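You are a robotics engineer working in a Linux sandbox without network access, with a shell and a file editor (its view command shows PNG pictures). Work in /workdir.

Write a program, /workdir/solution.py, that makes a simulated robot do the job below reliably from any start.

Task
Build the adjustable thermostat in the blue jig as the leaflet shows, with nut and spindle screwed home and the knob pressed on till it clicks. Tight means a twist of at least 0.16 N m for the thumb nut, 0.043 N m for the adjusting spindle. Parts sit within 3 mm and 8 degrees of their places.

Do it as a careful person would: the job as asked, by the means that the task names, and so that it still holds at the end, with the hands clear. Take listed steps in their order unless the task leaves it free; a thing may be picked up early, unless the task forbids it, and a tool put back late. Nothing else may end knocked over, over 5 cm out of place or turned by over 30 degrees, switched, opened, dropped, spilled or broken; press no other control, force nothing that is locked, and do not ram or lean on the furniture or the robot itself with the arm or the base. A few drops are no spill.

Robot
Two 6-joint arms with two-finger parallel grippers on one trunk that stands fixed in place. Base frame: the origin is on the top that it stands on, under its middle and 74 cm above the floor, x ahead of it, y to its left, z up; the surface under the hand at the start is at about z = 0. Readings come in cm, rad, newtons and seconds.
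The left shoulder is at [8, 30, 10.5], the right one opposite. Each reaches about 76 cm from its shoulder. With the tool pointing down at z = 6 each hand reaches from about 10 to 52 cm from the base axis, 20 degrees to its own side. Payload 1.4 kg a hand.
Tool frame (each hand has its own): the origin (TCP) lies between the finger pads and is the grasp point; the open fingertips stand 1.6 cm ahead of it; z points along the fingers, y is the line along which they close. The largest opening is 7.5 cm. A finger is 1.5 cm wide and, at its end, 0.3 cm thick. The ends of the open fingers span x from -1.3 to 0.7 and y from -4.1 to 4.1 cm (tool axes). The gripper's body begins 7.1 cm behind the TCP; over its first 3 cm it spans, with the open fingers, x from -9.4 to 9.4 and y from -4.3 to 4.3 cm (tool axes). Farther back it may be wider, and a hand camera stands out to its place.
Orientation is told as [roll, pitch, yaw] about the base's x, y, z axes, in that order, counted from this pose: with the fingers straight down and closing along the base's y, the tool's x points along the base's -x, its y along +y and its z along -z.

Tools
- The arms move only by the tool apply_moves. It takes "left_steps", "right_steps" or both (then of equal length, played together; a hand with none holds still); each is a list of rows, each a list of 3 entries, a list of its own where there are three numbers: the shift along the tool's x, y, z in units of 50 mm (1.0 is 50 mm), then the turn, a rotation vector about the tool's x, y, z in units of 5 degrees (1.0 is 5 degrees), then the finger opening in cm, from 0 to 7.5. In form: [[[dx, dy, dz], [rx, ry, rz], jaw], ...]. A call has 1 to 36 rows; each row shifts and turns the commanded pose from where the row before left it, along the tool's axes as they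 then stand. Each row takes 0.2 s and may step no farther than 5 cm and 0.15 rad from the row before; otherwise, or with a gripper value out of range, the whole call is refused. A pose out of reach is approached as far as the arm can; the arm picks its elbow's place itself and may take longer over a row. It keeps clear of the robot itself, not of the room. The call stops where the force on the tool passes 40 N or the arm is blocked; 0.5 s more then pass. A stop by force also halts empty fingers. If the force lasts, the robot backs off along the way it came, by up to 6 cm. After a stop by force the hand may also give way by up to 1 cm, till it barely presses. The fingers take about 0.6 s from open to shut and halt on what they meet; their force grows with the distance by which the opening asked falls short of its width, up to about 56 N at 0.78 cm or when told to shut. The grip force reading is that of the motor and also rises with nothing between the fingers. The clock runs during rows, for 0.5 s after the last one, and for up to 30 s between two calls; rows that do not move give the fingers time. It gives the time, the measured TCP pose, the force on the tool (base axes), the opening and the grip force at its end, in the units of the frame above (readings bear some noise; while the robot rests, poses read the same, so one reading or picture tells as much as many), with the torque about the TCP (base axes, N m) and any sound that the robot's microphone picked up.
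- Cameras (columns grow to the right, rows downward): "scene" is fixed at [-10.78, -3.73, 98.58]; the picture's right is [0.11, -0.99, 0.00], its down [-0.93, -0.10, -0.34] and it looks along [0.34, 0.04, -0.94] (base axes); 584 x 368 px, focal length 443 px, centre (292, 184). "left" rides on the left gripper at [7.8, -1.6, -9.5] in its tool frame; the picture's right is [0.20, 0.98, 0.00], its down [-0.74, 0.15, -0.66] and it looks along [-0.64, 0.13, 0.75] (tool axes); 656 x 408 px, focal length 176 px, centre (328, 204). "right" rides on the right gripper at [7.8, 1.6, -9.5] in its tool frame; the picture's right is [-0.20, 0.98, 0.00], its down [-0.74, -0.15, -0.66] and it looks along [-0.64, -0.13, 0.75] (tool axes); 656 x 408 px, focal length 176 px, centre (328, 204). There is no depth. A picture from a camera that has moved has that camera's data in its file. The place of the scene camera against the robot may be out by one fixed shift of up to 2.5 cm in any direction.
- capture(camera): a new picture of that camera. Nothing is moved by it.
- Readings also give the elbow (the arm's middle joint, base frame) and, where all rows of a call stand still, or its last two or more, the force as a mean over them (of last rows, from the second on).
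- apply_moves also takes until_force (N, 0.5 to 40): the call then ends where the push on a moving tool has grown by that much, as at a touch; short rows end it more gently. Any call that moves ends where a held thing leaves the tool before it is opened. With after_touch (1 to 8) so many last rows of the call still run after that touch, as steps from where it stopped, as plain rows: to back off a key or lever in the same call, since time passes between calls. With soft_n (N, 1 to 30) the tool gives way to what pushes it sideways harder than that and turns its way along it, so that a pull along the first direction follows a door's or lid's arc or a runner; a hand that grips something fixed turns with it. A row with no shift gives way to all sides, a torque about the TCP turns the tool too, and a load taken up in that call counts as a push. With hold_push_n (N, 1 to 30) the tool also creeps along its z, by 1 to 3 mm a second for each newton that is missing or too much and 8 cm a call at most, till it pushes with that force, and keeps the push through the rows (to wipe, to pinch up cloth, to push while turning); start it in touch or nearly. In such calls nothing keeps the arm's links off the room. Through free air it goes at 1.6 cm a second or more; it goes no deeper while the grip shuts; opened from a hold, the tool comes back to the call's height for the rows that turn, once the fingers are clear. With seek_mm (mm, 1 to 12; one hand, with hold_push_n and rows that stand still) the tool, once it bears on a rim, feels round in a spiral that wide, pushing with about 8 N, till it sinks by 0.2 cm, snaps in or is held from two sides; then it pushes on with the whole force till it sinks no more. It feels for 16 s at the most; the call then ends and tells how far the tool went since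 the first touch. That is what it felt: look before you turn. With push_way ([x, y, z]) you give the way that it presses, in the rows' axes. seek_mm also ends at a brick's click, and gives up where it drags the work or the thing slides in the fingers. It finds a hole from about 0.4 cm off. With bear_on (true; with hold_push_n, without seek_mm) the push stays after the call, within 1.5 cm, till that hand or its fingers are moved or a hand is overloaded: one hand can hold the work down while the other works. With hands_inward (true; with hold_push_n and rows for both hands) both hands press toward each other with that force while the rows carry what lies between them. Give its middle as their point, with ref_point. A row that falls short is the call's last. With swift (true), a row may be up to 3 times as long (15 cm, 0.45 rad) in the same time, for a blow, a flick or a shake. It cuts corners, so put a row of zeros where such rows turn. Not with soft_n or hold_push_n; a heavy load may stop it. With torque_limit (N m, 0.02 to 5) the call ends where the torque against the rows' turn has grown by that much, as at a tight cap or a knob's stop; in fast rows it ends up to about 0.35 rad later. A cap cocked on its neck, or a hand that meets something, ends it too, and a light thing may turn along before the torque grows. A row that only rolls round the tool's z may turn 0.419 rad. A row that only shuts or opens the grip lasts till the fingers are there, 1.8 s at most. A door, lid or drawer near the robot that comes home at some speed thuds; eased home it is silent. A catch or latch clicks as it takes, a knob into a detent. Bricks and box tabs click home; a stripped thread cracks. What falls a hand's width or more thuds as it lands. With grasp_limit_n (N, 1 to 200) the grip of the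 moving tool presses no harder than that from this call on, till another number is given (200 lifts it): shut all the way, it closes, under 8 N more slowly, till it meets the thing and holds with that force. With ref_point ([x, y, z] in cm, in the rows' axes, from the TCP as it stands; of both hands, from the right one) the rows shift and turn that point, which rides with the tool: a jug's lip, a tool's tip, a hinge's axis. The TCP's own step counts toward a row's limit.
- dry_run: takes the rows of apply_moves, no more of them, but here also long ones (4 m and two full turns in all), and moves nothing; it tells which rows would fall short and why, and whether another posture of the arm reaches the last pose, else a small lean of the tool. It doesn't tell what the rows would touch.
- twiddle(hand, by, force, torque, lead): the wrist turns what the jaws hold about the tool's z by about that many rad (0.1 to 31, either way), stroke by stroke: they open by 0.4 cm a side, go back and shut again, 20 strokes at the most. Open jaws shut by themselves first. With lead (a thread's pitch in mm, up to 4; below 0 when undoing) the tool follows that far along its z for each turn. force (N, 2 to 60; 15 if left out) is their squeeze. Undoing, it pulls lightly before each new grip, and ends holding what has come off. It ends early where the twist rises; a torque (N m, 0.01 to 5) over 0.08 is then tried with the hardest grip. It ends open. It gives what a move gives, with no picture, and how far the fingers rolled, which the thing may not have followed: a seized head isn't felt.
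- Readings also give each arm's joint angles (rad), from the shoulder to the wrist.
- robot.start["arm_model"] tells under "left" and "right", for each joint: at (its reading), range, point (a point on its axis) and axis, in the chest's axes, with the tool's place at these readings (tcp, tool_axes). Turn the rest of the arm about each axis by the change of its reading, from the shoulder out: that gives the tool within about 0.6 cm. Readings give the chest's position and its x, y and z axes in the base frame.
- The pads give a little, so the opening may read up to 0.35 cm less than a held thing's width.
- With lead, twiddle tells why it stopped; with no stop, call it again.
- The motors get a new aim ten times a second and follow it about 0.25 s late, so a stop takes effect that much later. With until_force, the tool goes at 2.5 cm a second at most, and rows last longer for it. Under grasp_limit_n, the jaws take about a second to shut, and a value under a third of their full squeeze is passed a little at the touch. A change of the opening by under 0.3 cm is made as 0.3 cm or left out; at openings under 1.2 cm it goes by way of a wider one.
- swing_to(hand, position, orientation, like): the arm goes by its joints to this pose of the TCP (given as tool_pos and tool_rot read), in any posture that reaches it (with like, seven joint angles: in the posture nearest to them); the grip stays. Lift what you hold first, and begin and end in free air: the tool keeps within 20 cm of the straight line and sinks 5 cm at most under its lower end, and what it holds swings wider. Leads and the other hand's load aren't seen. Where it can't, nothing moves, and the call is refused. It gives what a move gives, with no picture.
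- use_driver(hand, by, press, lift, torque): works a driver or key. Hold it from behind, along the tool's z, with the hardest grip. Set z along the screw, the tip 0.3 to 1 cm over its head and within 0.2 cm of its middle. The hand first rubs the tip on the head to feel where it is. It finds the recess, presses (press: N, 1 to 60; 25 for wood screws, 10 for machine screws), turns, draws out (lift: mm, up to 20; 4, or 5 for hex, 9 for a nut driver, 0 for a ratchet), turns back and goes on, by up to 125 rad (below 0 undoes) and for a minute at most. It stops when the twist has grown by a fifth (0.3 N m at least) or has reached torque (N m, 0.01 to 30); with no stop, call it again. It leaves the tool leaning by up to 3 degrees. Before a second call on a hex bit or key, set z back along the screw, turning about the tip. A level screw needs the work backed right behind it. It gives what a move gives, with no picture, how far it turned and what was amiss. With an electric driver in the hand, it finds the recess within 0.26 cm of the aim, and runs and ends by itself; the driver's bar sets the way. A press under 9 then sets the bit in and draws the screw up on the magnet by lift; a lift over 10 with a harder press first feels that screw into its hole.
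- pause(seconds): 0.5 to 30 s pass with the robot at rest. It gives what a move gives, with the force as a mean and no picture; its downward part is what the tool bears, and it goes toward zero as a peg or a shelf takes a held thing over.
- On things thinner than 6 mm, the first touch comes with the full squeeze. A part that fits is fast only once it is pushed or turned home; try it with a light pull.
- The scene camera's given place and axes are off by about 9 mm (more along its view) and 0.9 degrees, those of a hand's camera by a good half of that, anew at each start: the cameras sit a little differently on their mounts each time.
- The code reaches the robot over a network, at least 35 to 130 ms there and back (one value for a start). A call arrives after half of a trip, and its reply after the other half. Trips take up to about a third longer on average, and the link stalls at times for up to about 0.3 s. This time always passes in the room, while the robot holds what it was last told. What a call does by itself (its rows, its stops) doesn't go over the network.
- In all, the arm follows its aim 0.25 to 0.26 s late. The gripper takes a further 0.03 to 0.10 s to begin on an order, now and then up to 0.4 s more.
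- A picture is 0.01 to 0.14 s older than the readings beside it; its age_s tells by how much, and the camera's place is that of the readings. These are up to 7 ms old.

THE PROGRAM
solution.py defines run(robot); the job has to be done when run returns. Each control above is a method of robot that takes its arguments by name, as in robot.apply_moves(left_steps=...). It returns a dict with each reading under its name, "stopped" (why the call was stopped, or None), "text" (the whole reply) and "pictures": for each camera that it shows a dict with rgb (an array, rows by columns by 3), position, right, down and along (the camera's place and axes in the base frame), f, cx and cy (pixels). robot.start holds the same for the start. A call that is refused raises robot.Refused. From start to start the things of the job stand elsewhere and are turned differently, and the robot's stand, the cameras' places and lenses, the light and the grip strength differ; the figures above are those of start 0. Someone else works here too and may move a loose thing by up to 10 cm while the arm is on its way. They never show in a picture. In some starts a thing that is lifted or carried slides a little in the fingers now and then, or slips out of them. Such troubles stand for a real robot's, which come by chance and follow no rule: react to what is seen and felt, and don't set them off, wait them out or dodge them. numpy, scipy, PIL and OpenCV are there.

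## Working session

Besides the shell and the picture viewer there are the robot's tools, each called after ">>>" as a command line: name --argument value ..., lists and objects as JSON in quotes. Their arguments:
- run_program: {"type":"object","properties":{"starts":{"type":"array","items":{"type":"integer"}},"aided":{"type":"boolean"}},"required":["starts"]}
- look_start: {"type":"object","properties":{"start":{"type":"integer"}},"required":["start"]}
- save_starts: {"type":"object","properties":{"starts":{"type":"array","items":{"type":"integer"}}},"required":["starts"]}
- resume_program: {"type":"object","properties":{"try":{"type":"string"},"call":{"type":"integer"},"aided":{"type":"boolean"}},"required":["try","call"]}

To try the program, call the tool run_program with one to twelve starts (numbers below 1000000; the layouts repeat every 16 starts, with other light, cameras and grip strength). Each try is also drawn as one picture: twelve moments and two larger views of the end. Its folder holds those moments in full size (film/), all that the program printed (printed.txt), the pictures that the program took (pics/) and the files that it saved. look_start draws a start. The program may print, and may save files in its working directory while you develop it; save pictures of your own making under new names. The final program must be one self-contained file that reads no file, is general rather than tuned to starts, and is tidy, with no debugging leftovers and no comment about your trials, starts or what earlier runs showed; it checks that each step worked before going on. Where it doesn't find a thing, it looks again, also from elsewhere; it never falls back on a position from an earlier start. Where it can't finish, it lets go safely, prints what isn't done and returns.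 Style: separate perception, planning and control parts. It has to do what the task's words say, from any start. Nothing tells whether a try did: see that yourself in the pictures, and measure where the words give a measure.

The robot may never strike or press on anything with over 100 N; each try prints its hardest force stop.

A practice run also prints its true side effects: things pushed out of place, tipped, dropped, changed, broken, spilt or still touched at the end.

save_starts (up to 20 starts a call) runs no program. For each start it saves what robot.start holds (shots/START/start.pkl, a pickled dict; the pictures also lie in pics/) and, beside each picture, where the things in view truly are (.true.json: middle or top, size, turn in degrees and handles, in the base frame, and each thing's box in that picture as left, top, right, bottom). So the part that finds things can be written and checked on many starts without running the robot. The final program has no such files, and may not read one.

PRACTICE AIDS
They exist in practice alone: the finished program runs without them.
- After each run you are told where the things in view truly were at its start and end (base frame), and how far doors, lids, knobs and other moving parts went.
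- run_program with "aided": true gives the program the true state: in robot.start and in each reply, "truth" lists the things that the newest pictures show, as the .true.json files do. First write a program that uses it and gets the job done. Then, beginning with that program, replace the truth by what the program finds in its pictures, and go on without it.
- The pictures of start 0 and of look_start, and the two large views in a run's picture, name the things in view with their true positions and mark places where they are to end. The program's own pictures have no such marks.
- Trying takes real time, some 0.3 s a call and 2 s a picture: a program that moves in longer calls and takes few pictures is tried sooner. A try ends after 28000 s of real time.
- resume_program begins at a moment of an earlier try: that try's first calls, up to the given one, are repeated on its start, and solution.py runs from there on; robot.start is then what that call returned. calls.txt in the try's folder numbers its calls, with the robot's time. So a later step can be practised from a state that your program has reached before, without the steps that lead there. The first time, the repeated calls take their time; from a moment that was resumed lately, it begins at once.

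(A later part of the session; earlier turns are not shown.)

```bash
cd /workdir; for n in 49 50 51 52 53 54 55 56 57 59 60; do awk '/EXAMINE (nut|spindle)/{on=1} /DONE/{on=0} on&&/look/{print $4}' runs/039_start$n/log.txt | awk -F'[=/]' '{if(!($1 in m)||$2<m[$1])m[$1]=$2; if(!($1 in c)||$3<c[$1])c[$1]=$3} END{for(k in m)printf "%s %s %s; ",k,m[k],c[k]; print ""}'; done; grep -n "def shown" -A8 src/g_scene.py; awk -F'[][ ]' '$2>=1040 && $2<=1330' runs/039_start55/log.txt | grep -v "settle\|look" | cut -c1-260 | head -150
```

```text
nut 0.72 107; spind 0.73 104; 
nut 0.81 108; spind 0.71 103; 
nut 0.77 109; spind 0.70 103; 
nut 0.67 112; spind 0.68 100; 
nut 0.84 119; spind 0.77 106; 
nut 0.84 107; spind 0.74 102; 
nut 0.84 105; spind 0.75 100; 
nut 0.85 106; spind 0.77 100; 
nut 0.81 107; spind 0.68 100; 
nut 0.76 106; spind 0.72 100; 
nut 0.67 114; spind 0.63 107; 
103:    def shown(fit, part):
104-        return fit.match(part) / CLARITY.get(part.name, 1.0)
105-
106-    def fit_fingers(self, arm):
107-        """Finds how the camera sits on its hand from the fingers' outline; tells whether that has worked."""
108-        view, before = arm.view(), self.belief.snapshot()
109-        offsets = np.random.default_rng(0).multivariate_normal(np.zeros(6), self.belief.of(arm.camera), 12)
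110-        for offset in (np.zeros(6), *offsets):
111-            arm.camera.nudge(offset)
[1040 665s] route left 1 0.1s [31.8 42.8 13.8]
[1040 665s] viewpoint left 0.4s [30.74 41.08  1.  ] [-5.62 -6.45 20.09]
[1045 669s] route left 1 0.1s [26.8 17.5 13.9]
[1045 669s] viewpoint left 0.5s [25.24 16.57  1.  ] [-9.48 -4.96 15.56]
[1050 672s] route left 3 0.2s [ 5.2  9.8 16.9]
[1050 672s] viewpoint left 0.6s [ 9.18 11.38  1.  ] [-2.5   9.42 22.28]
[1055 679s] objection 1 left hand would fall short: row 1 (row 1: the arm would meet the robot's body; short by 17.6 cm and 1.606 rad; another posture of the arm reaches the last pose)
[1055 679s] route left 0 0.4s [-5.2 41.6  8.6]
[1056 680s] objection 1 left hand would fall short: row 1 (row 1: joint 4 at its end (1 is at the shoulder); short by 38.2 cm and 1.431 rad; another posture of the arm reaches the last pose)
[1057 680s] route left 2 0.5s [-5.9 53.3  7.5]
[1057 680s] viewpoint left 1.6s [ 3.9  44.65  1.  ] [-4.69 11.06 17.97]
[1063 689s] route left 2 0.2s [42.8 52.6 17. ]
[1063 689s] viewpoint left 0.5s [44.56 50.37  1.  ] [-1.98 -9.39 21.5 ]
[1069 695s] route left 1 0.1s [41.2 22.6 16.8]
[1069 695s] viewpoint left 0.5s [38.12 24.02  1.  ] [-8.06 -2.21 22.11]
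[1074 700s] route left 1 0.1s [30.1 -9.9 14.8]
[1074 700s] viewpoint left 0.5s [32.96 -5.21  1.  ] [-6.77  6.09 19.38]
[1079 704s] route left 1 0.1s [ 7.1 -6.7 14.2]
[1079 704s] viewpoint left 0.6s [14.92 -3.92  1.  ] [-5.43  8.68 18.26]
[1083 707s] route left 1 0.2s [11.4 18.1 14.9]
[1083 707s] viewpoint left 0.6s [10.61 25.99  1.  ] [-8.89 -4.46 21.48]
[1088 712s] route left 1 0.1s [27.6 -3.6 14.9]
[1088 712s] viewpoint left 0.7s [24.57  1.25  1.  ] [-0.61  4.58 21.77]
[1093 716s] route left 3 0.2s [31.3 65.4 10.6]
[1093 716s] viewpoint left 0.6s [27.75 56.74  1.  ] [-4.34  2.5  17.59]
[1099 722s] route left 3 0.2s [59.9 36.7 10.6]
[1099 722s] viewpoint left 0.8s [51.19 39.57  1.  ] [  0.1  -10.84  14.7 ]
[1103 727s] objection 1 left hand would fall short: row 1 (row 1: the arm would meet the robot's body; short by 20.6 cm and 0.873 rad; another posture of the arm reaches the last pose)
[1103 728s] route left 0 0.6s [-6.8 29.7  9.6]
[1105 728s] route left 2 0.2s [ 0.5 45.1 13.8]
[1105 728s] viewpoint left 1.8s [ 8.86 32.62  1.  ] [ 1.34 15.61 20.51]
[1110 735s] objection 1 left hand would fall short: row 1 (row 1: joint 1 at its end (1 is at the shoulder); short by 13.1 cm and 0.977 rad; another posture of the arm reaches the last pose)
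[1111 736s] route left 4 1.0s [-10.1  23.5   9. ]
[1111 736s] viewpoint left 1.4s [ 0.52 23.37  1.  ] [-7.01 -8.69 16.55]
[1118 749s] objection 1 left hand would fall short: row 1 (row 1: the arm would meet the robot's body; short by 14.8 cm and 0.593 rad; another posture of the arm reaches the last pose)
[1119 749s] route left 1 0.1s [-9.8 -9.8  4.9]
[1119 749s] viewpoint left 0.5s [ 0.91 -0.68  1.  ] [-9.73 -6.26 16.34]
[1123 753s] objection 1 left hand would fall short: row 1 (row 1: the arm would meet the robot's body; short by 34.2 cm and 1.641 rad; another posture of the arm reaches the last pose)
[1124 753s] objection 24 left hand would fall short: row 3, 4, 5, 6, 7, 8, 9, 10, 11, 12, 13, 14, 15, 16, 17, 18, 19, 20, 21, 22, 23 (row 3: the arm would meet the robot's body; short by 1.2 cm and 0.052 rad; another posture of the arm reaches the last po
[1125 754s] objection 24 left hand would fall short: row 2, 3, 4, 5, 6, 7, 8, 9, 10, 11, 12, 13, 14, 15, 16, 17, 18, 19, 20, 21, 22, 23, 24 (row 2: the arm would meet the robot's body; short by 0.6 cm and 0.017 rad; another posture of the arm reaches the 
[1125 754s] route left 0 1.3s [-8.2 29.9 10.3]
[1127 755s] route left 4 0.7s [-10.   31.7  11.7]
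[1127 755s] viewpoint left 2.5s [ 4.76 32.04  1.  ] [-10.16   3.37  22.04]
[1128 756s] TEXT apply_moves None ["left hand out of reach, approached as far as the arm can: row 5 (row 5: the arm would meet the robot's body; short by 0.7 cm and 0.035 rad)", "left joints allow a turn about the tool's z of: [0.698, 0.0]"] ['left hand out of
[1130 757s] objection 1 left hand would fall short: row 1 (row 1: the arm would meet the robot's body; short by 37.1 cm and 1.85 rad; another posture of the arm reaches the last pose)
[1131 758s] objection 24 left hand would fall short: row 1, 2, 3, 4, 5, 6, 7, 8, 9, 10, 11, 12, 13, 14, 15, 16, 17, 18, 19, 20, 21, 22, 23, 24 (row 1: the arm would meet the robot's body; short by 0.4 cm and 0.017 rad; another posture of the arm reaches t
[1132 758s] objection 24 left hand would fall short: row 1, 2, 3, 4, 5, 6, 7, 8, 9, 10, 11, 12, 13, 14, 15, 16, 17, 18, 19, 20, 21, 22, 23 (row 1: the arm would meet the robot's body; short by 0.4 cm and 0.017 rad; another posture of the arm reaches the l
[1132 758s] route left 0 1.4s [-7.5 28.5  7.6]
[1133 759s] objection 1 left hand would fall short: row 1 (row 1: the arm would meet the robot's body; short by 38.9 cm and 1.763 rad; another posture of the arm reaches the last pose)
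[1134 759s] objection 24 left hand would fall short: row 1, 2, 3, 4, 5, 6, 7, 8, 9, 10, 11, 12, 13, 14, 15, 16, 17, 18, 19, 20, 21, 22, 23 (row 1: the arm would meet the robot's body; short by 0.4 cm and 0.017 rad; another posture of the arm reaches the l
[1135 760s] objection 24 left hand would fall short: row 1, 2, 3, 4, 5, 6, 7, 8, 9, 10, 11, 12, 13, 14, 15, 16, 17, 18, 19, 20, 21, 22, 23, 24 (row 1: the arm would meet the robot's body; short by 0.4 cm and 0.017 rad; another posture of the arm reaches t
[1136 761s] objection 24 left hand would fall short: row 1, 2, 3, 4, 5, 6, 7, 8, 9, 10, 11, 12, 13, 14, 15, 16, 17, 18, 19, 20, 21, 22, 23, 24 (row 1: the arm would meet the robot's body; short by 0.4 cm and 0.017 rad; another posture of the arm reaches t
[1136 761s] route left 0 2.1s [-9.1 30.3  5.9]
[1137 761s] objection 1 left hand would fall short: row 1 (row 1: the arm would meet the robot's body; short by 38.1 cm and 1.536 rad; another posture of the arm reaches the last pose)
[1138 761s] objection 24 left hand would fall short: row 1, 2, 3, 4, 5, 6, 7, 8, 9, 10, 11, 12, 13, 14, 15, 16, 17, 18, 19, 20, 21, 22, 23, 24 (row 1: the arm would meet the robot's body; short by 0.4 cm and 0.017 rad; another posture of the arm reaches t
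[1138 762s] route left 0 0.9s [-6.5 29.3  6.3]
[1139 762s] objection 1 left hand would fall short: row 1 (row 1: the arm would meet the robot's body; short by 32.1 cm and 2.985 rad; another posture of the arm reaches the last pose)
[1139 762s] route left 0 0.4s [ 2.7 19.9 13.4]
[1140 763s] objection 1 left hand would fall short: row 1 (row 1: the arm would meet the robot's body; short by 46.6 cm and 1.71 rad; another posture of the arm reaches the last pose)
[1141 763s] objection 24 left hand would fall short: row 2, 3, 4, 5, 6, 7, 8, 9, 10, 11, 12, 13, 14, 15, 16, 17, 18, 19, 20, 21, 22, 23, 24 (row 2: the arm would meet the robot's body; short by 1.6 cm and 0.07 rad; another posture of the arm reaches the l
[1142 763s] objection 24 left hand would fall short: row 2, 3, 4, 5, 6, 7, 8, 9, 10, 11, 12, 13, 14, 15, 16, 17, 18, 19, 20, 21, 22, 23 (row 2: the arm would meet the robot's body; short by 1.5 cm and 0.07 rad; another posture of the arm reaches the last 
[1143 764s] objection 24 left hand would fall short: row 2, 3, 4, 5, 6, 7, 8, 9, 10, 11, 12, 13, 14, 15, 16, 17, 18, 19, 20, 21, 22, 23, 24 (row 2: the arm would meet the robot's body; short by 1.5 cm and 0.07 rad; another posture of the arm reaches the l
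[1144 765s] objection 24 left hand would fall short: row 1, 2, 3, 4, 5, 6, 7, 8, 9, 10, 11, 12, 13, 14, 15, 16, 17, 18, 19, 20, 21, 22, 23, 24 (row 1: the arm would meet the robot's body; short by 0.4 cm and 0.017 rad; another posture of the arm reaches t
[1145 765s] objection 24 left hand would fall short: row 1, 2, 3, 4, 5, 6, 7, 8, 9, 10, 11, 12, 13, 14, 15, 16, 17, 18, 19, 20, 21, 22, 23, 24 (row 1: the arm would meet the robot's body; short by 0.4 cm and 0.017 rad; another posture of the arm reaches t
[1145 765s] route left 0 2.5s [-9.9 38.6  9.8]
[1146 766s] objection 1 left hand would fall short: row 1 (row 1: the arm would meet the robot's body; short by 38.4 cm and 1.885 rad; another posture of the arm reaches the last pose)
[1146 766s] route left 0 0.4s [-7.7 29.7 14.1]
[1147 766s] objection 1 left hand would fall short: row 1 (row 1: the arm would meet the robot's body; short by 51.9 cm and 2.025 rad; another posture of the arm reaches the last pose)
[1147 767s] route left 0 0.4s [18.2 34.6 14. ]
[1148 767s] objection 1 left hand would fall short: row 1 (row 1: the arm would meet the robot's body; short by 27.9 cm and 2.932 rad; another posture of the arm reaches the last pose)
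[1148 768s] route left 0 0.4s [-3.3 17.8 13.9]
[1148 768s] viewpoint left 11.3s [ 4.76 32.04  1.  ] None
[1148 772s] route left 0 4.6s [43.1 30.6 28.7]
[1149 774s] WAYOUT left True [-11.59  -9.06   9.74]
[1150 778s] route left 0 3.6s [43.1 30.6 28.7]
[1151 779s] WAYOUT left True [-8.91 -9.47  7.31]
[1152 783s] route left 0 3.4s [43.1 30.6 28.7]
[1153 784s] WAYOUT left True [ -8.43 -11.91   9.91]
[1154 789s] route left 0 4.3s [43.1 30.6 28.7]
[1155 790s] WAYOUT left True [-11.2  -10.3    7.14]
[1156 791s] RECOVER there is no clear way for the left arm T[22.5, 1.2, 2.8] -89/0 z[2.4, 3.1]
[1156 791s] CHECKPOINT r1156 call 1156
[1161 799s] route left 0 4.7s [43.1 30.6 28.7]
[1162 800s] objection 3 left hand would fall short: row 2, 3 (row 2: the arm would meet the robot's body; short by 0.4 cm and 0.017 rad; no clear posture reaches the last pose from here; it does with the tool turned by [-0.14, -0.209, 0.07] rad about the
[1163 800s] objection 3 left hand would fall short: row 2, 3 (row 2: the arm would meet the robot's body; short by 0.7 cm and 0.035 rad; no clear posture reaches the last pose from here; it does with the tool turned by [-0.14, -0.209, 0.07] rad about the
[1164 800s] objection 3 left hand would fall short: row 2, 3 (row 2: the arm would meet the robot's body; short by 0.6 cm and 0.017 rad; no clear posture reaches the last pose from here; it does with the tool turned by [-0.14, -0.209, 0.087] rad about th
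[1165 800s] WAYOUT left True [-11.78 -10.    14.98]
[1166 805s] route left 0 4.0s [43.1 30.6 28.7]
[1167 806s] WAYOUT left True [-16.26  -6.39  10.08]
[1168 811s] route left 0 4.4s [43.1 30.6 28.7]
[1169 813s] WAYOUT left True [-15.58  -6.58   9.79]
[1170 817s] route left 0 3.4s [43.1 30.6 28.7]
[1171 818s] WAYOUT left True [-21.35  -6.28   9.22]
[1172 819s] RECOVER there is no clear way for the left arm T[22.5, 1.2, 2.8] -89/0 z[2.4, 3.1]
[1172 819s] CHECKPOINT r1172 call 1172
[1177 825s] route left 0 3.7s [43.1 30.6 28.7]
[1178 826s] WAYOUT left True [-19.92  -6.28  10.94]
[1179 831s] route left 0 4.0s [43.1 30.6 28.7]
[1180 833s] WAYOUT left True [-15.2   -4.47  11.27]
[1181 839s] route left 0 5.0s [43.1 30.6 28.7]
[1182 840s] WAYOUT left True [-16.37  -7.77  13.28]
[1183 847s] route left 0 5.9s [43.1 30.6 28.7]
[1184 848s] WAYOUT left True [-19.26  -4.26   9.23]
[1185 849s] RECOVER there is no clear way for the left arm T[22.5, 1.2, 2.8] -89/0 z[2.4, 3.1]
[1185 849s] CHECKPOINT r1185 call 1185
[1190 855s] route left 0 3.8s [43.1 30.6 28.7]
[1191 856s] WAYOUT left True [-20.32  -6.18   9.19]
[1192 862s] route left 0 5.1s [43.1 30.6 28.7]
[1193 864s] WAYOUT left True [-17.66  -8.85   9.54]
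[1194 869s] route left 0 4.6s [43.1 30.6 28.7]
[1195 870s] WAYOUT left True [-17.13 -10.37   6.17]
[1196 875s] route left 0 4.0s [43.1 30.6 28.7]
[1197 876s] WAYOUT left True [-17.63 -10.67   5.94]
[1198 877s] RECOVER there is no clear way for the left arm T[22.5, 1.2, 2.8] -89/0 z[2.4, 3.1]
[1198 877s] CHECKPOINT r1198 call 1198
[1203 883s] route left 0 3.9s [43.1 30.6 28.7]
[1204 889s] WAYOUT left True [-17.62  -6.37   8.74]
[1205 895s] route left 0 4.3s [43.1 30.6 28.7]
[1206 896s] WAYOUT left True [-15.19 -12.26  14.95]
[1207 902s] route left 0 5.4s [43.1 30.6 28.7]
[1208 903s] WAYOUT left True [-15.74 -12.88  16.31]
[1209 904s] TEXT apply_moves None ["left hand out of reach, approached as far as the arm can: row 4 (row 4: the arm would meet the robot's body; short by 0.8 cm and 0.017 rad)", "left joints allow a turn about the tool's z of: [0.0, -0.524]"] ['left hand out o
[1210 908s] route left 0 3.9s [43.1 30.6 28.7]
[1211 909s] objection 3 left hand would fall short: row 2, 3 (row 2: the arm would meet the robot's body; short by 0.9 cm and 0.052 rad; no clear posture reaches the last pose from here; it does with the tool turned by [-0.07, -0.227, 0.105] rad about th
[1212 909s] WAYOUT left True [-14.12 -14.44  14.12]
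[1213 910s] RECOVER there is no clear way for the left arm T[22.5, 1.2, 2.8] -89/0 z[2.4, 3.1]
[1213 910s] CHECKPOINT r1213 call 1213
[1218 917s] route left 0 3.8s [43.1 30.6 28.7]
[1219 918s] WAYOUT left True [-12.66  -9.93  10.28]
[1220 923s] route left 0 3.6s [43.1 30.6 28.7]
[1221 924s] WAYOUT left True [-23.63  -6.95  11.99]
[1222 929s] route left 0 3.7s [43.1 30.6 28.7]
[1223 930s] WAYOUT left True [-27.52  -2.98  14.46]
[1224 934s] route left 0 2.8s [43.1 30.6 28.7]
[1225 935s] WAYOUT left True [-30.35  -6.94  19.84]
[1226 936s] RECOVER there is no clear way for the left arm T[22.5, 1.2, 2.8] -89/0 z[2.4, 3.1]
[1226 936s] CHECKPOINT r1226 call 1226
[1226 938s] route left 0 2.8s [43.1 30.6 28.7]
[1227 939s] WAYOUT left True [-29.41  -7.28  17.05]
[1228 945s] route left 0 4.4s [43.1 30.6 28.7]
[1229 946s] WAYOUT left True [-31.9   -2.81  16.32]
[1230 950s] route left 0 3.7s [43.1 30.6 28.7]
[1231 951s] WAYOUT left True [-37.01  -4.62  17.16]
[1232 956s] route left 0 4.4s [43.1 30.6 28.7]
[1233 957s] WAYOUT left True [-36.54  -1.53  17.91]
[1234 959s] RECOVER there is no clear way for the left arm T[22.5, 1.2, 2.8] -89/0 z[2.4, 3.1]
[1234 959s] CHECKPOINT r1234 call 1234
[1239 965s] route left 0 3.7s [43.1 30.6 28.7]
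[1240 966s] WAYOUT left True [-34.08  -3.52  16.19]
[1241 972s] route left 0 4.3s [43.1 30.6 28.7]
```

```bash
cd /workdir; cat src/h_plan.py
```

```text
from g_scene import *
# =============================================================================
# Planning: grips, viewpoints and routes
# =============================================================================

# The pads meet a part at (x, z), with the fingertips reaching past that by the bite.  The hand has one of the
# yaws about the part's axis, any lean about the line between its pads, and the skew about its own axis.
Contact = collections.namedtuple("Contact", "x z bite width yaws skew", defaults=[0.0])
Grip = collections.namedtuple("Grip", "flaw hand width")
Transfer = collections.namedtuple("Transfer", "merit arm hold width goal")

ONE, ALONG, ACROSS = (0.0,), (0.0, np.pi), (np.pi / 2, -np.pi / 2)
QUARTERS = ALONG + ACROSS
CONTACTS = {
    "bracket": [(STUD_X, 2.3, 0.8, 0.49, QUARTERS), (3.3, 2.1, 0.7, 1.2, ALONG), (3.3, 2.1, 0.7, 0.69, ACROSS)],
    "bimetal": [(x, 0.06, 0.38, 1.8, ALONG) for x in (-0.65, -0.45, -0.2, 0.3)],
    "copper": [(x, 0.06, 0.36, 1.8, ALONG) for x in (0.0, 0.3, 0.55)],
    "brass": [(x, 0.06, 0.36, 1.8, ALONG) for x in (0.15, 0.4, 0.65)],
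    "bridge": [(x, 0.1, 0.55, 1.8, ALONG) for x in (2.2, 2.5, 2.8, 3.1, 3.4)],
    "tube": [(0, 1.55, 0.5, 0.85, ONE)], "pin": [(0, 1.0, 0.33, 0.4, ONE)],
    "spacer": [(0, 0.42, 0.33, 2.21, ONE)], "ring": [(0, 0.25, 0.25, 2.42, ONE)],
    "washer": [(0, 0.09, 0.15, 1.41, ONE)], "nut": [(0, 0.9, 0.45, 2.4, ONE)],
    "knob": [(0, 0.9, 0.6, 2.56, ONE)], "spindle": [(0, 2.5, 0.42, 1.8, ONE)],
}
# Poorer holds, for a part that lies where there is no room for the others.
SPARE_CONTACTS = {
    "bimetal": [(x, 0.06, 0.38, 1.38 - 0.054 * x, ALONG) for x in (1.9, 2.2, 2.5)],
    "copper": [(-2.3, 0.06, 0.4, 0.65, ALONG)], "brass": [(-2.3, 0.06, 0.4, 0.81, ALONG)],
}
# Holds that only serve to shift a part or to turn it over.
ROUGH_CONTACTS = {
    "bimetal": [(CUP_X, 0.06, 0.38, 1.16, ALONG)], "copper": [(3.0, 0.06, 0.36, 0.74, ALONG)],
    "brass": [(3.6, 0.06, 0.36, 0.61, ALONG), (3.1, -0.25, 0.1, 0.4, ALONG)],
    "bridge": [(x, 0.1, 0.4, 1.8, ALONG) for x in (-0.6, 1.0, 4.5, 5.6)],
    "spindle": [(0, 2.5, 0.42, 2.0, ONE, skew) for skew in (0.45, -0.45)],
}
SHALLOW_BITES = ((0.25, 0.4), (0.12, 0.8))      # and how much poorer they are
PAD_PLACE = {"nut": 0.0, "spindle": 0.0, "knob": 0.0, "pin": 0.4, "tube": 0.25}      # along the tool's x
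LEANS = np.radians(np.arange(-180, 180, 5))
PARKED = np.array([0.0, -0.5, 2.2, 0.05, np.pi / 2, 0.0])
RIGHTING_TILTS = (0.0, 0.15, 0.35, 0.7, 1.15, 1.3, 1.65, 1.85)      # at which a part is let go to topple the rest of the way
SPARE_GAP = 0.8       # how much wider than a part the fingers open
ROUTE_MARGIN = 1.5
ARM_MARGIN = 2.5      # how much more room the arms leave each other
STRANGER_HEIGHT = 9.5       # how tall things are taken to be that do not belong to the kit


def raised(poses, height):
    return pose(height * UP) @ poses


def spins_of(name):
    """The turns about its axis that leave a part as it was."""
    count = 24 if name in ROUND else 4 if name == "tube" else 1
    return np.array([pose(rotation=angle) for angle in np.arange(count) * 2 * np.pi / count])


def finger_room(points, gap):
    """How near points in the tool frame come to the fingers."""
    return min(shape.distance(points - [0, side * gap / 2, 0], 1.0).min(initial=1.0)
               for shape, side in zip(FINGERS, (1, -1)))


def in_sight(solids, eye, points):
    """Which of the points none of the solids hides from the eye."""
    return first_hits(solids, eye, unit(points - eye))[0] > np.linalg.norm(points - eye, axis=1) - 0.12


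def clearances(gaps, points):
    """What is left of the gaps at points of a hand, which needs more room the farther from its tips."""
    return gaps - 0.06 * (TIP - points[:, 2])


def levelling(where):
    """How a part stands to the table, whatever its place and yaw: the row of its pose that gives heights."""
    return tuple(np.round(where[2], 2))


def hand_on(name, contact, rotation, bite, slope):
    """The hand's pose in the part's frame; a hand whose x slopes up or down holds with its pads' low corner."""
    corner = TIP_FAR + 0.25 if slope > 0 else TIP_NEAR - 0.32
    on_pad = np.interp(abs(slope) * (name != "spindle"), (0.05, 0.25), (PAD_PLACE.get(name, 0.12), corner))
    return pose((contact.x, 0, contact.z), rotation) @ pose((-on_pad, 0, bite - TIP))


@functools.cache
def grips_between(name, start, goal, rough):
    """Grips that keep the hand off the table with the part at both levellings, best first."""
    rows, options, grips = np.swapaxes([start, goal] @ spins_of(name), 0, 1), [], []
    for table, flaw in ((CONTACTS, 0.0), (SPARE_CONTACTS, 0.8), (ROUGH_CONTACTS, 0.8))[:2 + rough]:
        for contact in (Contact(*entry) for entry in table.get(name, [])):
            for yaw, lean in itertools.product(contact.yaws, LEANS):
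                rotation = turn(yaw * UP) @ turn((0, lean, 0)) @ TOOL_DOWN @ turn(contact.skew * UP)
                steepest = rows[[0, 1], (rows[..., :3] @ rotation[:, 2]).argmin(1)]
                tilt = np.arccos(np.clip(-steepest[:, :3] @ rotation[:, 2], -1, 1)).max()
                options.append((tilt, flaw, contact, rotation, steepest))
    least = min(option[0] for option in options)
    for tilt, flaw, contact, rotation, steepest in options:
        bites = [(contact.bite, 0.0)] + [entry for entry in SHALLOW_BITES if entry[0] < contact.bite - 0.1]
        for bite, poorer in bites * int(tilt < min(least + 0.54, 1.4)):
            hand = hand_on(name, contact, rotation, bite, steepest[0, :3] @ rotation[:, 0])
            points = hand_points(round(contact.width + SPARE_GAP, 1))
            heights = steepest[:, :3] @ carry(hand, points).T + steepest[:, 3:]
            if clearances(heights, points).min() > -0.11:
                if finger_room(carry(inverse(hand), SHAPES[name].edges[:, :3]), contact.width + 0.1) > 0:
                    grips.append(Grip(0.8 * (tilt - least) + flaw + poorer, hand, contact.width))
    return sorted(grips, key=lambda grip: grip.flaw)


@functools.cache
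def releases_for(name):
    """Tilted poses on and just over the table, and the tilt that the part surely topples to from each."""
    shape, releases = SHAPES[name], []
    axes = [(0, 1, 0)] if name in (*ROUND, "tube") else [(0, 1, 0), (0, -1, 0), (1, 0, 0), (-1, 0, 0)]
    for tilt, axis in itertools.product(RIGHTING_TILTS, np.array(axes)):
        end = pose(rotation=(tilt + 0.1) * axis)
        for _ in range(4):
            end = draped(shape, end, [])
        releases += [(raised(grounded(shape, pose(rotation=tilt * axis)), drop), tilt_of(end)) for drop in (0.0, 0.5, 1.0)]
    return releases


class Planner:
    """Finds postures and routes that keep the arms clear of the table, its things and each other."""

    def __init__(self, scene):
        self.scene, self.random = scene, np.random.default_rng(1)
        self.whim = 0.0      # how far chance sways the choice of a grip, so that one that failed is not kept to
        self.stances = {}

    # ---- room ----

    def _gaps(self, points, things, within):
        """Each point's distance from the table and the things, up to a limit."""
        flat = points.reshape(-1, 3)
        beside, above = at_cells(self.scene.to_strangers, flat), flat[:, 2] - STRANGER_HEIGHT
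        gaps = np.minimum(np.minimum(flat[:, 2], within), np.hypot(beside, np.maximum(above, 0)) - 0.5)
        tree = cKDTree(flat, balanced_tree=False, compact_nodes=False)
        for thing in things:
            near = tree.query_ball_point(thing.middle, thing.shape.radius + within)
            if near:
                gaps[near] = np.minimum(gaps[near], thing.shape.distance(carry(inverse(thing.world), flat[near]), within))
        return gaps.reshape(points.shape[:-1])

    def _arm_room(self, arm, postures, company=None):
        """The room around the arm's links, with the other arm as it is or in each posture of `company`."""
        balls, other = arm.balls(postures), self.scene.rig.other(arm)
        hand, links = slice(len(HAND_BALLS) + 1), slice(len(HAND_BALLS), OWN_BASE.start)

        def apart(first, first_radii, second, second_radii):
            distance = np.linalg.norm(first[..., :, None, :] - second[..., None, :, :], axis=-1)
            return (distance - first_radii[:, None] - second_radii).min((-1, -2))
        return np.min([(self._gaps(balls[..., links, :], self.scene.leaflets, 8.0) - BALL_RADII[links]).min(-1),
                       (np.linalg.norm(balls[..., :2], axis=-1) - BALL_RADII).min(-1) - 4.0,
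                       apart(balls[..., hand, :], BALL_RADII[hand], balls[..., OWN_BASE, :], BALL_RADII[OWN_BASE]),
                       *(apart(balls, BALL_RADII + ARM_MARGIN, other.balls(q), BALL_RADII) for q in company or [other.q])], axis=0)

    def _things(self, but=None):
        held = [arm.load for arm in self.scene.rig.arms]
        return [thing for thing in self.scene.things + self.scene.leaflets if thing is not but and thing not in held]

    def room(self, arm, postures):
        """The room around the arm, its hand and its load in each posture."""
        points = hand_points(np.ceil(arm.gap * 2) / 2)[::2]
        if arm.load:
            points = np.vstack([points, carry(arm.load.local, arm.load.shape.edges[::12, :3])])
        gaps = self._gaps(carry_all(arm.hand_pose(postures), points), self._things(), 2 * ROUTE_MARGIN)
        return np.minimum(gaps.min(-1), self._arm_room(arm, postures))

    def _hand_room(self, hand, width, things):
        """The room around a hand at work, shut and open; parts of it that are far from the tips need more."""
        gaps = (round(width, 1), round(width + SPARE_GAP, 1))
        points = np.vstack([hand_points(gap) for gap in gaps])
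        outer = clearances(self._gaps(carry(hand, points), things, 2.0), points).min()
        near = [carry(inverse(hand) @ thing.world, thing.shape.edges[::2, :3]) for thing in things
                if np.linalg.norm(thing.middle - hand[:3, 3]) < thing.shape.radius + 7]
        return min(outer, *(finger_room(np.vstack(near), gap) for gap in gaps)) if near else outer

    # ---- grips ----

    @staticmethod
    def _is_allowed(arm, hand):
        """Whether the robot lets the hand work there, with some play towards the arm's own foot."""
        nearer = pose(0.8 * unit((arm.foot.place - hand[:3, 3]) * [1, 1, 0]) - 0.4 * UP) @ hand
        return arm.may_take(arm.posture(nearer)[0])

    def _best_stance(self, arm, grip, part, places, rise):
        hands, things, best = places @ grip.hand, self._things(part), None
        postures, margins = arm.posture(np.array([hands, raised(hands, rise)]))
        steep = hands[:, 2, 2] < hands[:, 2, 2].min() + 0.015
        usable = np.flatnonzero((margins.min(0) > 0.045) & steep)
        if not len(usable):
            return None
        room = self._arm_room(arm, postures, [PARKED]).min(0)
        ease = np.minimum(margins.min(0), 0.3) - 0.04 * np.abs(postures[0, :, 5]) + 0.08 * np.minimum(room - 4.0, 0)
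        ease -= self.whim * self.random.random(len(ease))
        for k in sorted(usable, key=lambda k: -ease[k]):
            if room[k] < -2.5 or (best and ease[k] + 0.8 < best[0] + 0.02):
                continue
            touching, hovering = (self._hand_room(raised(hands[k], lift), grip.width, things) for lift in (0.0, 0.5))
            sights = carry(places[k], part.shape.edges[::8, :3])
            seen = in_sight(things, carry(hands[k], arm.camera.local[:3, 3]) - 3.0 * UP, sights).mean()
            merit = ease[k] + 1.5 * min(touching, 0.2) + min(hovering, 0.5) - 1.5 * (1 - seen)
            if touching > -0.11 and hovering > 0.12 and (best is None or merit > best[0]):
                if room[k] > 5.5 or self._is_allowed(arm, hands[k]):
                    best = (merit, places[k])
        return best

    def _stance(self, arm, grip, part, where, rise):
        """The best spin of the part at this pose to work at with this grip, as (merit, pose), or None."""
        key = (arm.side, grip.hand.tobytes(), where.tobytes())
        if key not in self.stances:
            self.stances[key] = self._best_stance(arm, grip, part, where @ spins_of(part.name), rise)
        return self.stances[key]

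    def _transfer(self, part, start, goal, rise, rough=False):
        """The best way to take the part from its start to the goal in one grip, or None."""
        grips, best = grips_between(part.name, levelling(start), levelling(goal), rough), None
        for grip, arm in itertools.product(grips, self.scene.rig.arms):
            if best and 2.2 - grip.flaw < best.merit:
                break
            pick = self._stance(arm, grip, part, start, 2.0)
            place = pick and self._stance(arm, grip, part, goal, rise)
            if place and (best is None or pick[0] + place[0] - grip.flaw > best.merit):
                spin = inverse(start) @ pick[1]
                best = Transfer(pick[0] + place[0] - grip.flaw, arm, spin @ grip.hand, grip.width, place[1] @ inverse(spin))
        return best

    def free_spots(self, part, rest, near):
        """Poses of the part on the open table, resting like this, roughly in the order of their distance from a point."""
        rest = pose(-carry(rest, part.shape.middle) * [1, 1, 0]) @ rest
        taken = footprint([*self._things(part), self.scene.trunk]) | (self.scene.to_strangers < 3)
        cells = CELLS[~grown(taken, part.shape.radius + 2.5) & (CELLS[..., 0] > 10) & (CELLS[..., 0] < 45)]
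        order = np.argsort(np.linalg.norm(cells - near[:2], axis=1) * self.random.uniform(1, 4, len(cells)))
        return (pose((*cell, 0), self.random.uniform(-np.pi, np.pi)) @ rest for cell in cells[order[:40]])

    def _righting(self, part, start, near):
        """A transfer to the table that leaves the part nearer to upright once it has toppled, or None."""
        for rest, end_tilt in releases_for(part.name):
            if end_tilt < tilt_of(start) - 0.7 and grips_between(part.name, levelling(start), levelling(rest), True):
                options = (self._transfer(part, start, spot, 2.0, True) for spot in self.free_spots(part, rest, near))
                options = list(itertools.islice(filter(None, options), 3))
                if options:
                    return max(options, key=lambda way: way.merit)
        return None

    def move_for(self, part, goal, rise):
        """The next transfer that brings the part on towards the goal, or None, and whether it ends there.

        If one grip will not do, the part is first righted, or shifted to a spot from which it goes on."""
        self.stances, near, options = {}, (2 * goal[:3, 3] + part.place) / 3, []
        attitude = attitude_of(part.name, part.world)
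        tumbled = attitude in TUMBLES.get(part.name, [])
        way = self._transfer(part, part.world, goal, rise)
        if way:
            return way, True
        way = self._righting(part, part.world, near) if tumbled else None
        if way:
            return way, False
        for spot in self.free_spots(part, stencil(part.name, attitude).rest, near):
            first = self._transfer(part, part.world, spot, 2.0, True)
            second = first and (self._transfer(part, spot, goal, rise) or tumbled and self._righting(part, spot, near))
            if second:
                options.append((first.merit + 2 * second.merit, first))
            if len(options) > 2:
                break
        return max(options, key=lambda option: option[0])[1] if options else None, False

    def stroke(self, hand):
        """The arm that can best roll round this upright hand's axis, and the hand's turns in a clockwise stroke."""
        options = []
        for arm in self.scene.rig.arms:
            outward = hand[:2, 3] - arm.foot.place[:2]
            angles = yaw_of(hand @ pose(rotation=TOOL_DOWN)) - np.arctan2(*outward[::-1]) + np.linspace(-1.9, 1.9, 17)
            turns = np.array([pose(rotation=angle) for angle in angles])
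            margins = arm.posture(np.array([hand @ turns, raised(hand @ turns, 1.0)]))[1].min(0)
            options.append((np.minimum(margins, 0.3).sum() - 10 * (margins.min() < 0.04), arm, turns))
        return max(options, key=lambda option: option[0])[1:]

    # ---- viewpoints ----

    def viewpoint(self, arm, sights, distances, elevations, merit=None, company=()):
        """A route to a posture from which the arm's camera sees these points well, or None.

        `company` are poses that the other hand is going to take meanwhile."""
        count, uniform, target, other = 12000, self.random.uniform, sights.mean(0), self.scene.rig.other(arm)
        azimuth, elevation = uniform(-np.pi, np.pi, count), uniform(*elevations, count)
        towards = np.c_[np.cos(elevation) * np.cos(azimuth), np.cos(elevation) * np.sin(azimuth), np.sin(elevation)]
        eyes = target + towards * uniform(*distances, count)[:, None]
        leans = Rotation.from_rotvec(self.random.normal(0, 0.45, (count, 3)) * [1, 1, 0]).as_matrix()
        cameras = np.tile(np.eye(4), (count, 1, 1))
        cameras[:, :3, :3] = leans @ turns_about(UP, uniform(-np.pi, np.pi, count)) @ TOOL_DOWN @ arm.camera.local[:3, :3]
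        cameras[:, :3, 3] = eyes
        x, y, depth = np.einsum("na,nab->bn", target - eyes, cameras[:, :3, :3])
        postures, margins = arm.posture(cameras @ inverse(arm.camera.local))
        framed = (np.abs(x) < 1.2 * depth) & (np.abs(y) < 0.75 * depth)
        past_hand = (y < -0.4 * depth) | (np.abs(x) > (0.75 + 0.04 * arm.gap) * depth + 0.55 * y)
        usable = np.flatnonzero(framed & past_hand & (margins > 0.06))
        worth = -0.05 * np.linalg.norm(eyes - target, axis=1) - 0.03 * depth - 0.08 * np.abs(postures - arm.q).max(1)
        worth = worth + (merit(towards) if merit else 0)
        theirs = [other.q] + [other.posture(hand)[0] for hand in company]
        usable = usable[self._arm_room(arm, postures[usable], theirs) > ROUTE_MARGIN]
        usable = usable[np.argsort(-worth[usable])[:400]]
        usable = usable[self.room(arm, postures[usable]) > ROUTE_MARGIN][:60] if len(usable) else usable
        standing = self._things() + [self.scene.trunk, *other.links, other.foot]
        moments = [standing + other.solids_at(hand) for hand in company or [other.hand.world]]
        for k in usable:
            local, own = carry(inverse(cameras[k]), sights), arm.solids_at(cameras[k] @ inverse(arm.camera.local))
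            shown = (np.abs(local[:, :2]) < [1.6, 1.0] * local[:, 2:]).all(1) & in_sight(own, eyes[k], sights)
            worth[k] += 3.0 * np.mean([shown & in_sight(solids, eyes[k], sights) for solids in moments])
        for k in usable[np.argsort(-worth[usable])[:8]]:
            if "no clear posture" not in arm.objection(postures[k:k + 1]):
                route = self.route(arm, postures[k], 15)
                if route:
                    return route
        return None

    # ---- routes ----

    def _is_clear(self, arm, stations, margin):
        legs = [np.linspace(a, b, int(np.abs(b - a) @ [45, 45, 35, 25, 20, 12] / 2.0) + 2) for a, b in zip(stations, stations[1:])]
        postures = np.vstack(legs)
        tips = arm.hand_pose(postures)[:, :3, 3]
        room, needed = self.room(arm, postures), margin
        for end in (0, -1):
            spare = min(0.7 * room[end], room[end] - 0.1) - 0.3 * (ROUTE_MARGIN - margin)
            needed = np.minimum(needed, spare + 0.1 * margin * np.linalg.norm(tips - tips[end], axis=1))
        ease = arm.kinematics.margin(postures)
        if (room < needed).any() or ease.min() < min(ease[0], ease[-1], 0.03) - 0.01:
            return False
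        return not arm.objection(postures[np.linspace(1, len(postures) - 1, 24).astype(int)])

    def route(self, arm, goal, tries=150, margin=ROUTE_MARGIN):
        """Postures that lead the arm to the goal posture: straight, over the top, or by a random way."""
        start, back, limits = arm.q, -SHOULDER, arm.kinematics.range
        ways = [[start + back * lift] * (lift > 0) + [goal + back * sink] * (sink > 0)
                for lift, sink in itertools.product((0, 0.12, 0.25, 0.45), repeat=2)]
        ways.sort(key=lambda way: np.linalg.norm(np.diff([start, *way, goal], axis=0), axis=1).sum())
        for size in np.linspace(0.15, 0.7, tries):
            lift, sink = self.random.choice((0.1, 0.25), 2)
            between = (start + goal) / 2 + back * 0.4 + self.random.normal(0, size, 6)
            ways.append([start + back * lift, np.clip(between, limits[:, 0] + 0.15, limits[:, 1] - 0.15), goal + back * sink])
        for way in ways:
            route = [*(np.clip(q, limits[:, 0] + 0.05, limits[:, 1] - 0.05) for q in way), goal]
            if self._is_clear(arm, [start, *route], margin):
                return route
        return None

    def way_out(self, arm):
        """A nearby posture with more room, which the arm reaches without coming nearer to anything; or None."""
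        steps = self.random.normal(0, 0.07, (120, 1, 6)) * [1, 1, 1, 1.5, 1.5, 1]
        postures = arm.q + steps * np.array([0.0, 0.3, 0.65, 1.0])[:, None]
        room = np.minimum(self.room(arm, postures), 20 * arm.kinematics.margin(postures))
        for k in np.argsort(-room[:, -1])[:15]:
            if room[k].min() > room[k, 0] - 0.1 and not arm.objection(postures[k, 1:]):
                return postures[k, -1]
        return None
```

```bash
cd /workdir; grep -v "settle\|look\|route\|objection\|viewpoint\|WAYOUT" runs/039_start55/log.txt | awk -F'[][ ]' '$2<=1700' | cut -c1-220 | head -90
```

```text
[6 5s] fingers left 7.50 True [ 8.19 -1.22 -9.78] [0.7 0.3 0.2 2.7 4.6 2.2]
[8 7s] fingers left 4.00 True [ 8.2  -1.17 -9.78] [0.3 0.2 0.2 2.2 2.3 1.4]
[10 8s] fingers left 1.30 True [ 8.2  -1.16 -9.78] [0.2 0.2 0.2 2.  1.4 1. ]
[16 13s] fingers right 7.50 True [ 7.94  1.56 -9.08] [0.6 0.3 0.2 2.6 4.4 2.1]
[18 14s] fingers right 4.00 True [ 7.93  1.57 -9.07] [0.3 0.2 0.2 2.1 2.1 1.3]
[20 15s] fingers right 1.30 True [ 7.94  1.54 -9.07] [0.2 0.2 0.2 1.9 1.2 0.9]
[48 57s] SCENERY True 8.5s {'jig': array([22.83,  1.1 ]), 'board': array([ 26.91, -18.9 ]), 'rack': array([27.25, 21.18])} [(array([46.91,  3.1 ]), -85), (array([ 43.79, -69.77]), -91)]
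[151 166s] IDENT bracket 19 8.6s ['1.20', '0.99', '0.78'] 0 [12.45  5.96  0.  ] -4/0 T[11.8, 5.9, 2.1] -4/0 z[0.0, 4.2]
[151 176s] IDENT bridge 19 9.3s ['1.35', '1.16', '1.06'] 0 [34.47 24.57  1.46] -86/2 T[34.2, 22.0, 1.8] -86/0 z[1.4, 2.1]
[151 183s] IDENT bimetal 19 8.0s ['1.36', '1.07', '0.86'] 0 [19.74 22.29  1.55] -84/1 T[19.5, 20.5, 1.8] -84/0 z[1.4, 2.1]
[151 189s] IDENT copper 19 5.8s ['1.31', '1.01', '0.91'] 0 [23.58 20.06  1.51] -92/2 T[23.2, 19.8, 1.6] -91/0 z[1.4, 1.8]
[151 198s] IDENT brass 19 8.7s ['1.39', '1.17', '1.05'] 0 [29.08 22.24  1.53] -90/1 T[28.6, 21.5, 1.4] -90/0 z[1.1, 1.6]
[151 209s] IDENT spindle 19 10.7s ['1.24', '0.74', '0.58'] 0 [ 19.12 -22.54   0.91] 52/90 T[16.5, -24.5, 0.9] 51/90 z[0.0, 1.8]
[151 213s] IDENT spacer 19 4.6s ['1.25', '1.11', '1.08'] 0 [ 30.58 -21.6    1.61] 0/0 T[29.3, -22.0, 1.9] -92/0 z[1.6, 2.2]
[151 224s] IDENT spacer 19 11.2s ['1.11', '1.08', '0.65'] 1 [ 21.43 -14.45   2.4 ] 0/0 T[20.5, -14.6, 2.7] -90/0 z[2.4, 3.0]
[151 234s] IDENT spacer 19 9.1s ['1.08', '0.64', '0.48'] 1 [ 24.58 -18.68   1.6 ] 0/0 T[23.7, -18.7, 1.9] -119/0 z[1.6, 2.2]
[151 239s] IDENT ring 19 5.1s ['1.13', '0.80', '0.45'] 0 [ 26.56 -23.07   2.41] 0/0 T[25.3, -23.4, 2.6] -90/0 z[2.4, 2.8]
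[151 244s] IDENT nut 19 5.4s ['1.27', '0.78', '0.74'] 0 [ 41.54 -19.43   0.01] -0/0 T[40.6, -19.8, 0.6] -171/0 z[0.0, 1.2]
[151 251s] IDENT knob 19 6.7s ['1.31', '0.93', '0.77'] 0 [ 20.97 -32.    -0.  ] -0/0 T[19.8, -32.4, 0.9] -50/0 z[0.0, 1.7]
[151 256s] IDENT washer 19 4.8s ['1.31', '0.60', '0.50'] 0 [ 31.79 -16.42   1.6 ] -0/0 T[30.6, -16.8, 1.7] -107/0 z[1.6, 1.8]
[151 260s] IDENT tube 19 4.7s ['1.22', '0.74', '0.27'] 0 [34.06 14.62  0.  ] 48/0 T[33.6, 14.5, 1.0] -137/0 z[0.0, 2.1]
[151 267s] IDENT pin 19 6.5s ['1.11', '1.06', '1.01'] 3 [ 23.6 -40.5   0. ] -0/0 T[37.0, 1.1, 0.7] -6/0 z[0.0, 1.3]
[181 314s] IDENT spacer 24 5.0s ['1.20', '1.07', '0.48'] 0 [ 21.45 -14.46   2.41] 0/0 T[20.5, -14.6, 2.7] -90/0 z[2.4, 3.0]
[181 318s] IDENT spacer 24 4.2s ['1.14', '0.48', '0.44'] 0 [ 24.76 -18.5    1.61] -0/0 T[23.7, -18.7, 1.9] -119/0 z[1.6, 2.2]
[181 321s] IDENT pin 24 3.4s ['0.85', '0.53', '0.51'] 1 None
[185 329s] IDENT pin 25 2.6s ['0.94', '0.56', '0.53'] 1 None
[185 329s] CHECKPOINT 0 call 185
[364 354s] transfer bracket [12.49  5.97 -0.  ] 21.5s 176 4 direct 1.80 left contact [3.42 0.   1.4 ] toolz [ 0. -0. -1.] toolx [-1.    0.04 -0.  ] [-0.01  1.    0.  ]
[379 367s] shut 1.15 20.50
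[383 374s] PICKED bracket left 1.15 T[11.8, 6.0, 4.9] -4/1 z[2.8, 7.0]
[431 420s] LOWER bracket False 0.36
[456 439s] LOWER bracket True 0.09
[461 442s] TEXT apply_moves None ['left hand out of reach, approached as far as the arm can: row 7 (row 7: the arm would meet the other arm; short by 0.5 cm and 0.0 rad)', "left joints allow a turn about the tool's z of:
[464 445s] EXAMINE bracket 0.86/854x2 1.39 [0.0 -0.0 -0.1|0 -1 2] tilt 0.1 T[22.5, 1.0, 4.0] -90/0 z[1.9, 6.1]
[464 445s] DONE bracket T[22.5, 1.0, 4.0] -90/0 z[1.9, 6.1] T[22.5, 1.0, 4.0] -90/0 z[1.9, 6.1]
[464 445s] CHECKPOINT 1 call 464
[881 503s] transfer bimetal [19.73 22.33  1.54] 49.6s 405 0 direct 0.78 left contact [-0.53  0.   -0.19] toolz [ 0.   -0.01 -1.  ] toolx [-0.11  0.99 -0.01] [-0.01  1.   -0.  ]
[920 528s] shut 1.74 15.70
[926 533s] PICKED bimetal left 1.74 T[19.4, 20.5, 4.7] -85/2 z[4.2, 5.1]
[976 594s] LOWER bimetal True 0.04
[983 599s] EXAMINE bimetal 0.83/212x2 1.33 [0.1 0.2 0.2|-1 2 29] tilt 0.1 T[22.5, 1.2, 2.8] -89/0 z[2.4, 3.1]
[983 599s] DONE bimetal T[22.5, 1.2, 2.8] -89/0 z[2.4, 3.1] T[22.5, 1.0, 4.0] -90/0 z[1.9, 6.1]
[983 599s] CHECKPOINT 2 call 983
[1007 628s] IDENT pin 3 0.8s ['0.88', '0.84', '0.75'] 2 None
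[1017 640s] IDENT pin 5 1.1s ['1.03', '0.69', '0.69'] 2 None
[1027 649s] IDENT pin 7 1.4s ['0.80', '0.59', '0.59'] 1 None
[1031 654s] IDENT pin 8 1.6s ['0.71', '0.59', '0.59'] 1 None
[1035 660s] IDENT pin 9 2.9s ['0.67', '0.59', '0.59'] 0 None
[1128 756s] TEXT apply_moves None ["left hand out of reach, approached as far as the arm can: row 5 (row 5: the arm would meet the robot's body; short by 0.7 cm and 0.035 rad)", "left joints allow a turn about the tool's
[1156 791s] RECOVER there is no clear way for the left arm T[22.5, 1.2, 2.8] -89/0 z[2.4, 3.1]
[1156 791s] CHECKPOINT r1156 call 1156
[1172 819s] RECOVER there is no clear way for the left arm T[22.5, 1.2, 2.8] -89/0 z[2.4, 3.1]
[1172 819s] CHECKPOINT r1172 call 1172
[1185 849s] RECOVER there is no clear way for the left arm T[22.5, 1.2, 2.8] -89/0 z[2.4, 3.1]
[1185 849s] CHECKPOINT r1185 call 1185
[1198 877s] RECOVER there is no clear way for the left arm T[22.5, 1.2, 2.8] -89/0 z[2.4, 3.1]
[1198 877s] CHECKPOINT r1198 call 1198
[1209 904s] TEXT apply_moves None ["left hand out of reach, approached as far as the arm can: row 4 (row 4: the arm would meet the robot's body; short by 0.8 cm and 0.017 rad)", "left joints allow a turn about the tool's
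[1213 910s] RECOVER there is no clear way for the left arm T[22.5, 1.2, 2.8] -89/0 z[2.4, 3.1]
[1213 910s] CHECKPOINT r1213 call 1213
[1226 936s] RECOVER there is no clear way for the left arm T[22.5, 1.2, 2.8] -89/0 z[2.4, 3.1]
[1226 936s] CHECKPOINT r1226 call 1226
[1234 959s] RECOVER there is no clear way for the left arm T[22.5, 1.2, 2.8] -89/0 z[2.4, 3.1]
[1234 959s] CHECKPOINT r1234 call 1234
[1247 985s] RECOVER there is no clear way for the left arm T[22.5, 1.2, 2.8] -89/0 z[2.4, 3.1]
[1247 985s] CHECKPOINT r1247 call 1247
[1256 1007s] RECOVER there is no clear way for the left arm T[22.5, 1.2, 2.8] -89/0 z[2.4, 3.1]
[1256 1007s] CHECKPOINT r1256 call 1256
[1283 1051s] IDENT pin 3 0.7s ['1.02', '0.95', '0.92'] 2 None
[1293 1062s] IDENT pin 5 1.0s ['0.92', '0.89', '0.83'] 2 None
[1303 1072s] IDENT pin 7 1.8s ['0.87', '0.83', '0.82'] 2 None
[1312 1081s] IDENT pin 9 2.0s ['0.82', '0.75', '0.68'] 2 None
[1322 1092s] IDENT pin 11 2.6s ['0.73', '0.59', '0.59'] 1 None
[1327 1098s] IDENT pin 12 1.5s ['0.68', '0.62', '0.62'] 2 None
[1499 1276s] IDENT pin 28 0.9s ['1.32', '0.88', '0.87'] 0 [37.81  1.5  -0.  ] -0/0 T[37.0, 1.1, 0.7] -6/0 z[0.0, 1.3]
[1577 1294s] transfer pin [37.81  1.5  -0.  ] 11.6s 74 0 direct 0.23 right contact [-0.35  0.2   0.67] toolz [ 0. -0. -1.] toolx [ 0.87 -0.5   0.  ] [ 0.02 -1.   -0.  ]
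[1594 1308s] shut 0.28 23.00
[1600 1314s] PICKED pin right 0.28 T[36.9, 1.0, 3.1] -6/0 z[2.4, 3.8]
[1648 1371s] MOVED bimetal [ 22.5   1.2   2.8 -89.    0. ] -> [ 22.6   1.2   2.8 -87.    1. ]
[1648 1371s] LOWER pin True -0.05
[1667 1390s] EXAMINE pin 0.95/116x4 1.53 [0.3 -0.4 -0.1|38 -12 524] tilt 2.2 T[22.8, -1.0, 3.2] -61/0 z[2.6, 3.9]
[1667 1390s] DONE pin T[22.8, -1.0, 3.2] -61/0 z[2.6, 3.9] T[22.5, 1.0, 4.0] -90/0 z[1.9, 6.1]
[1667 1390s] CHECKPOINT 3 call 1667
```

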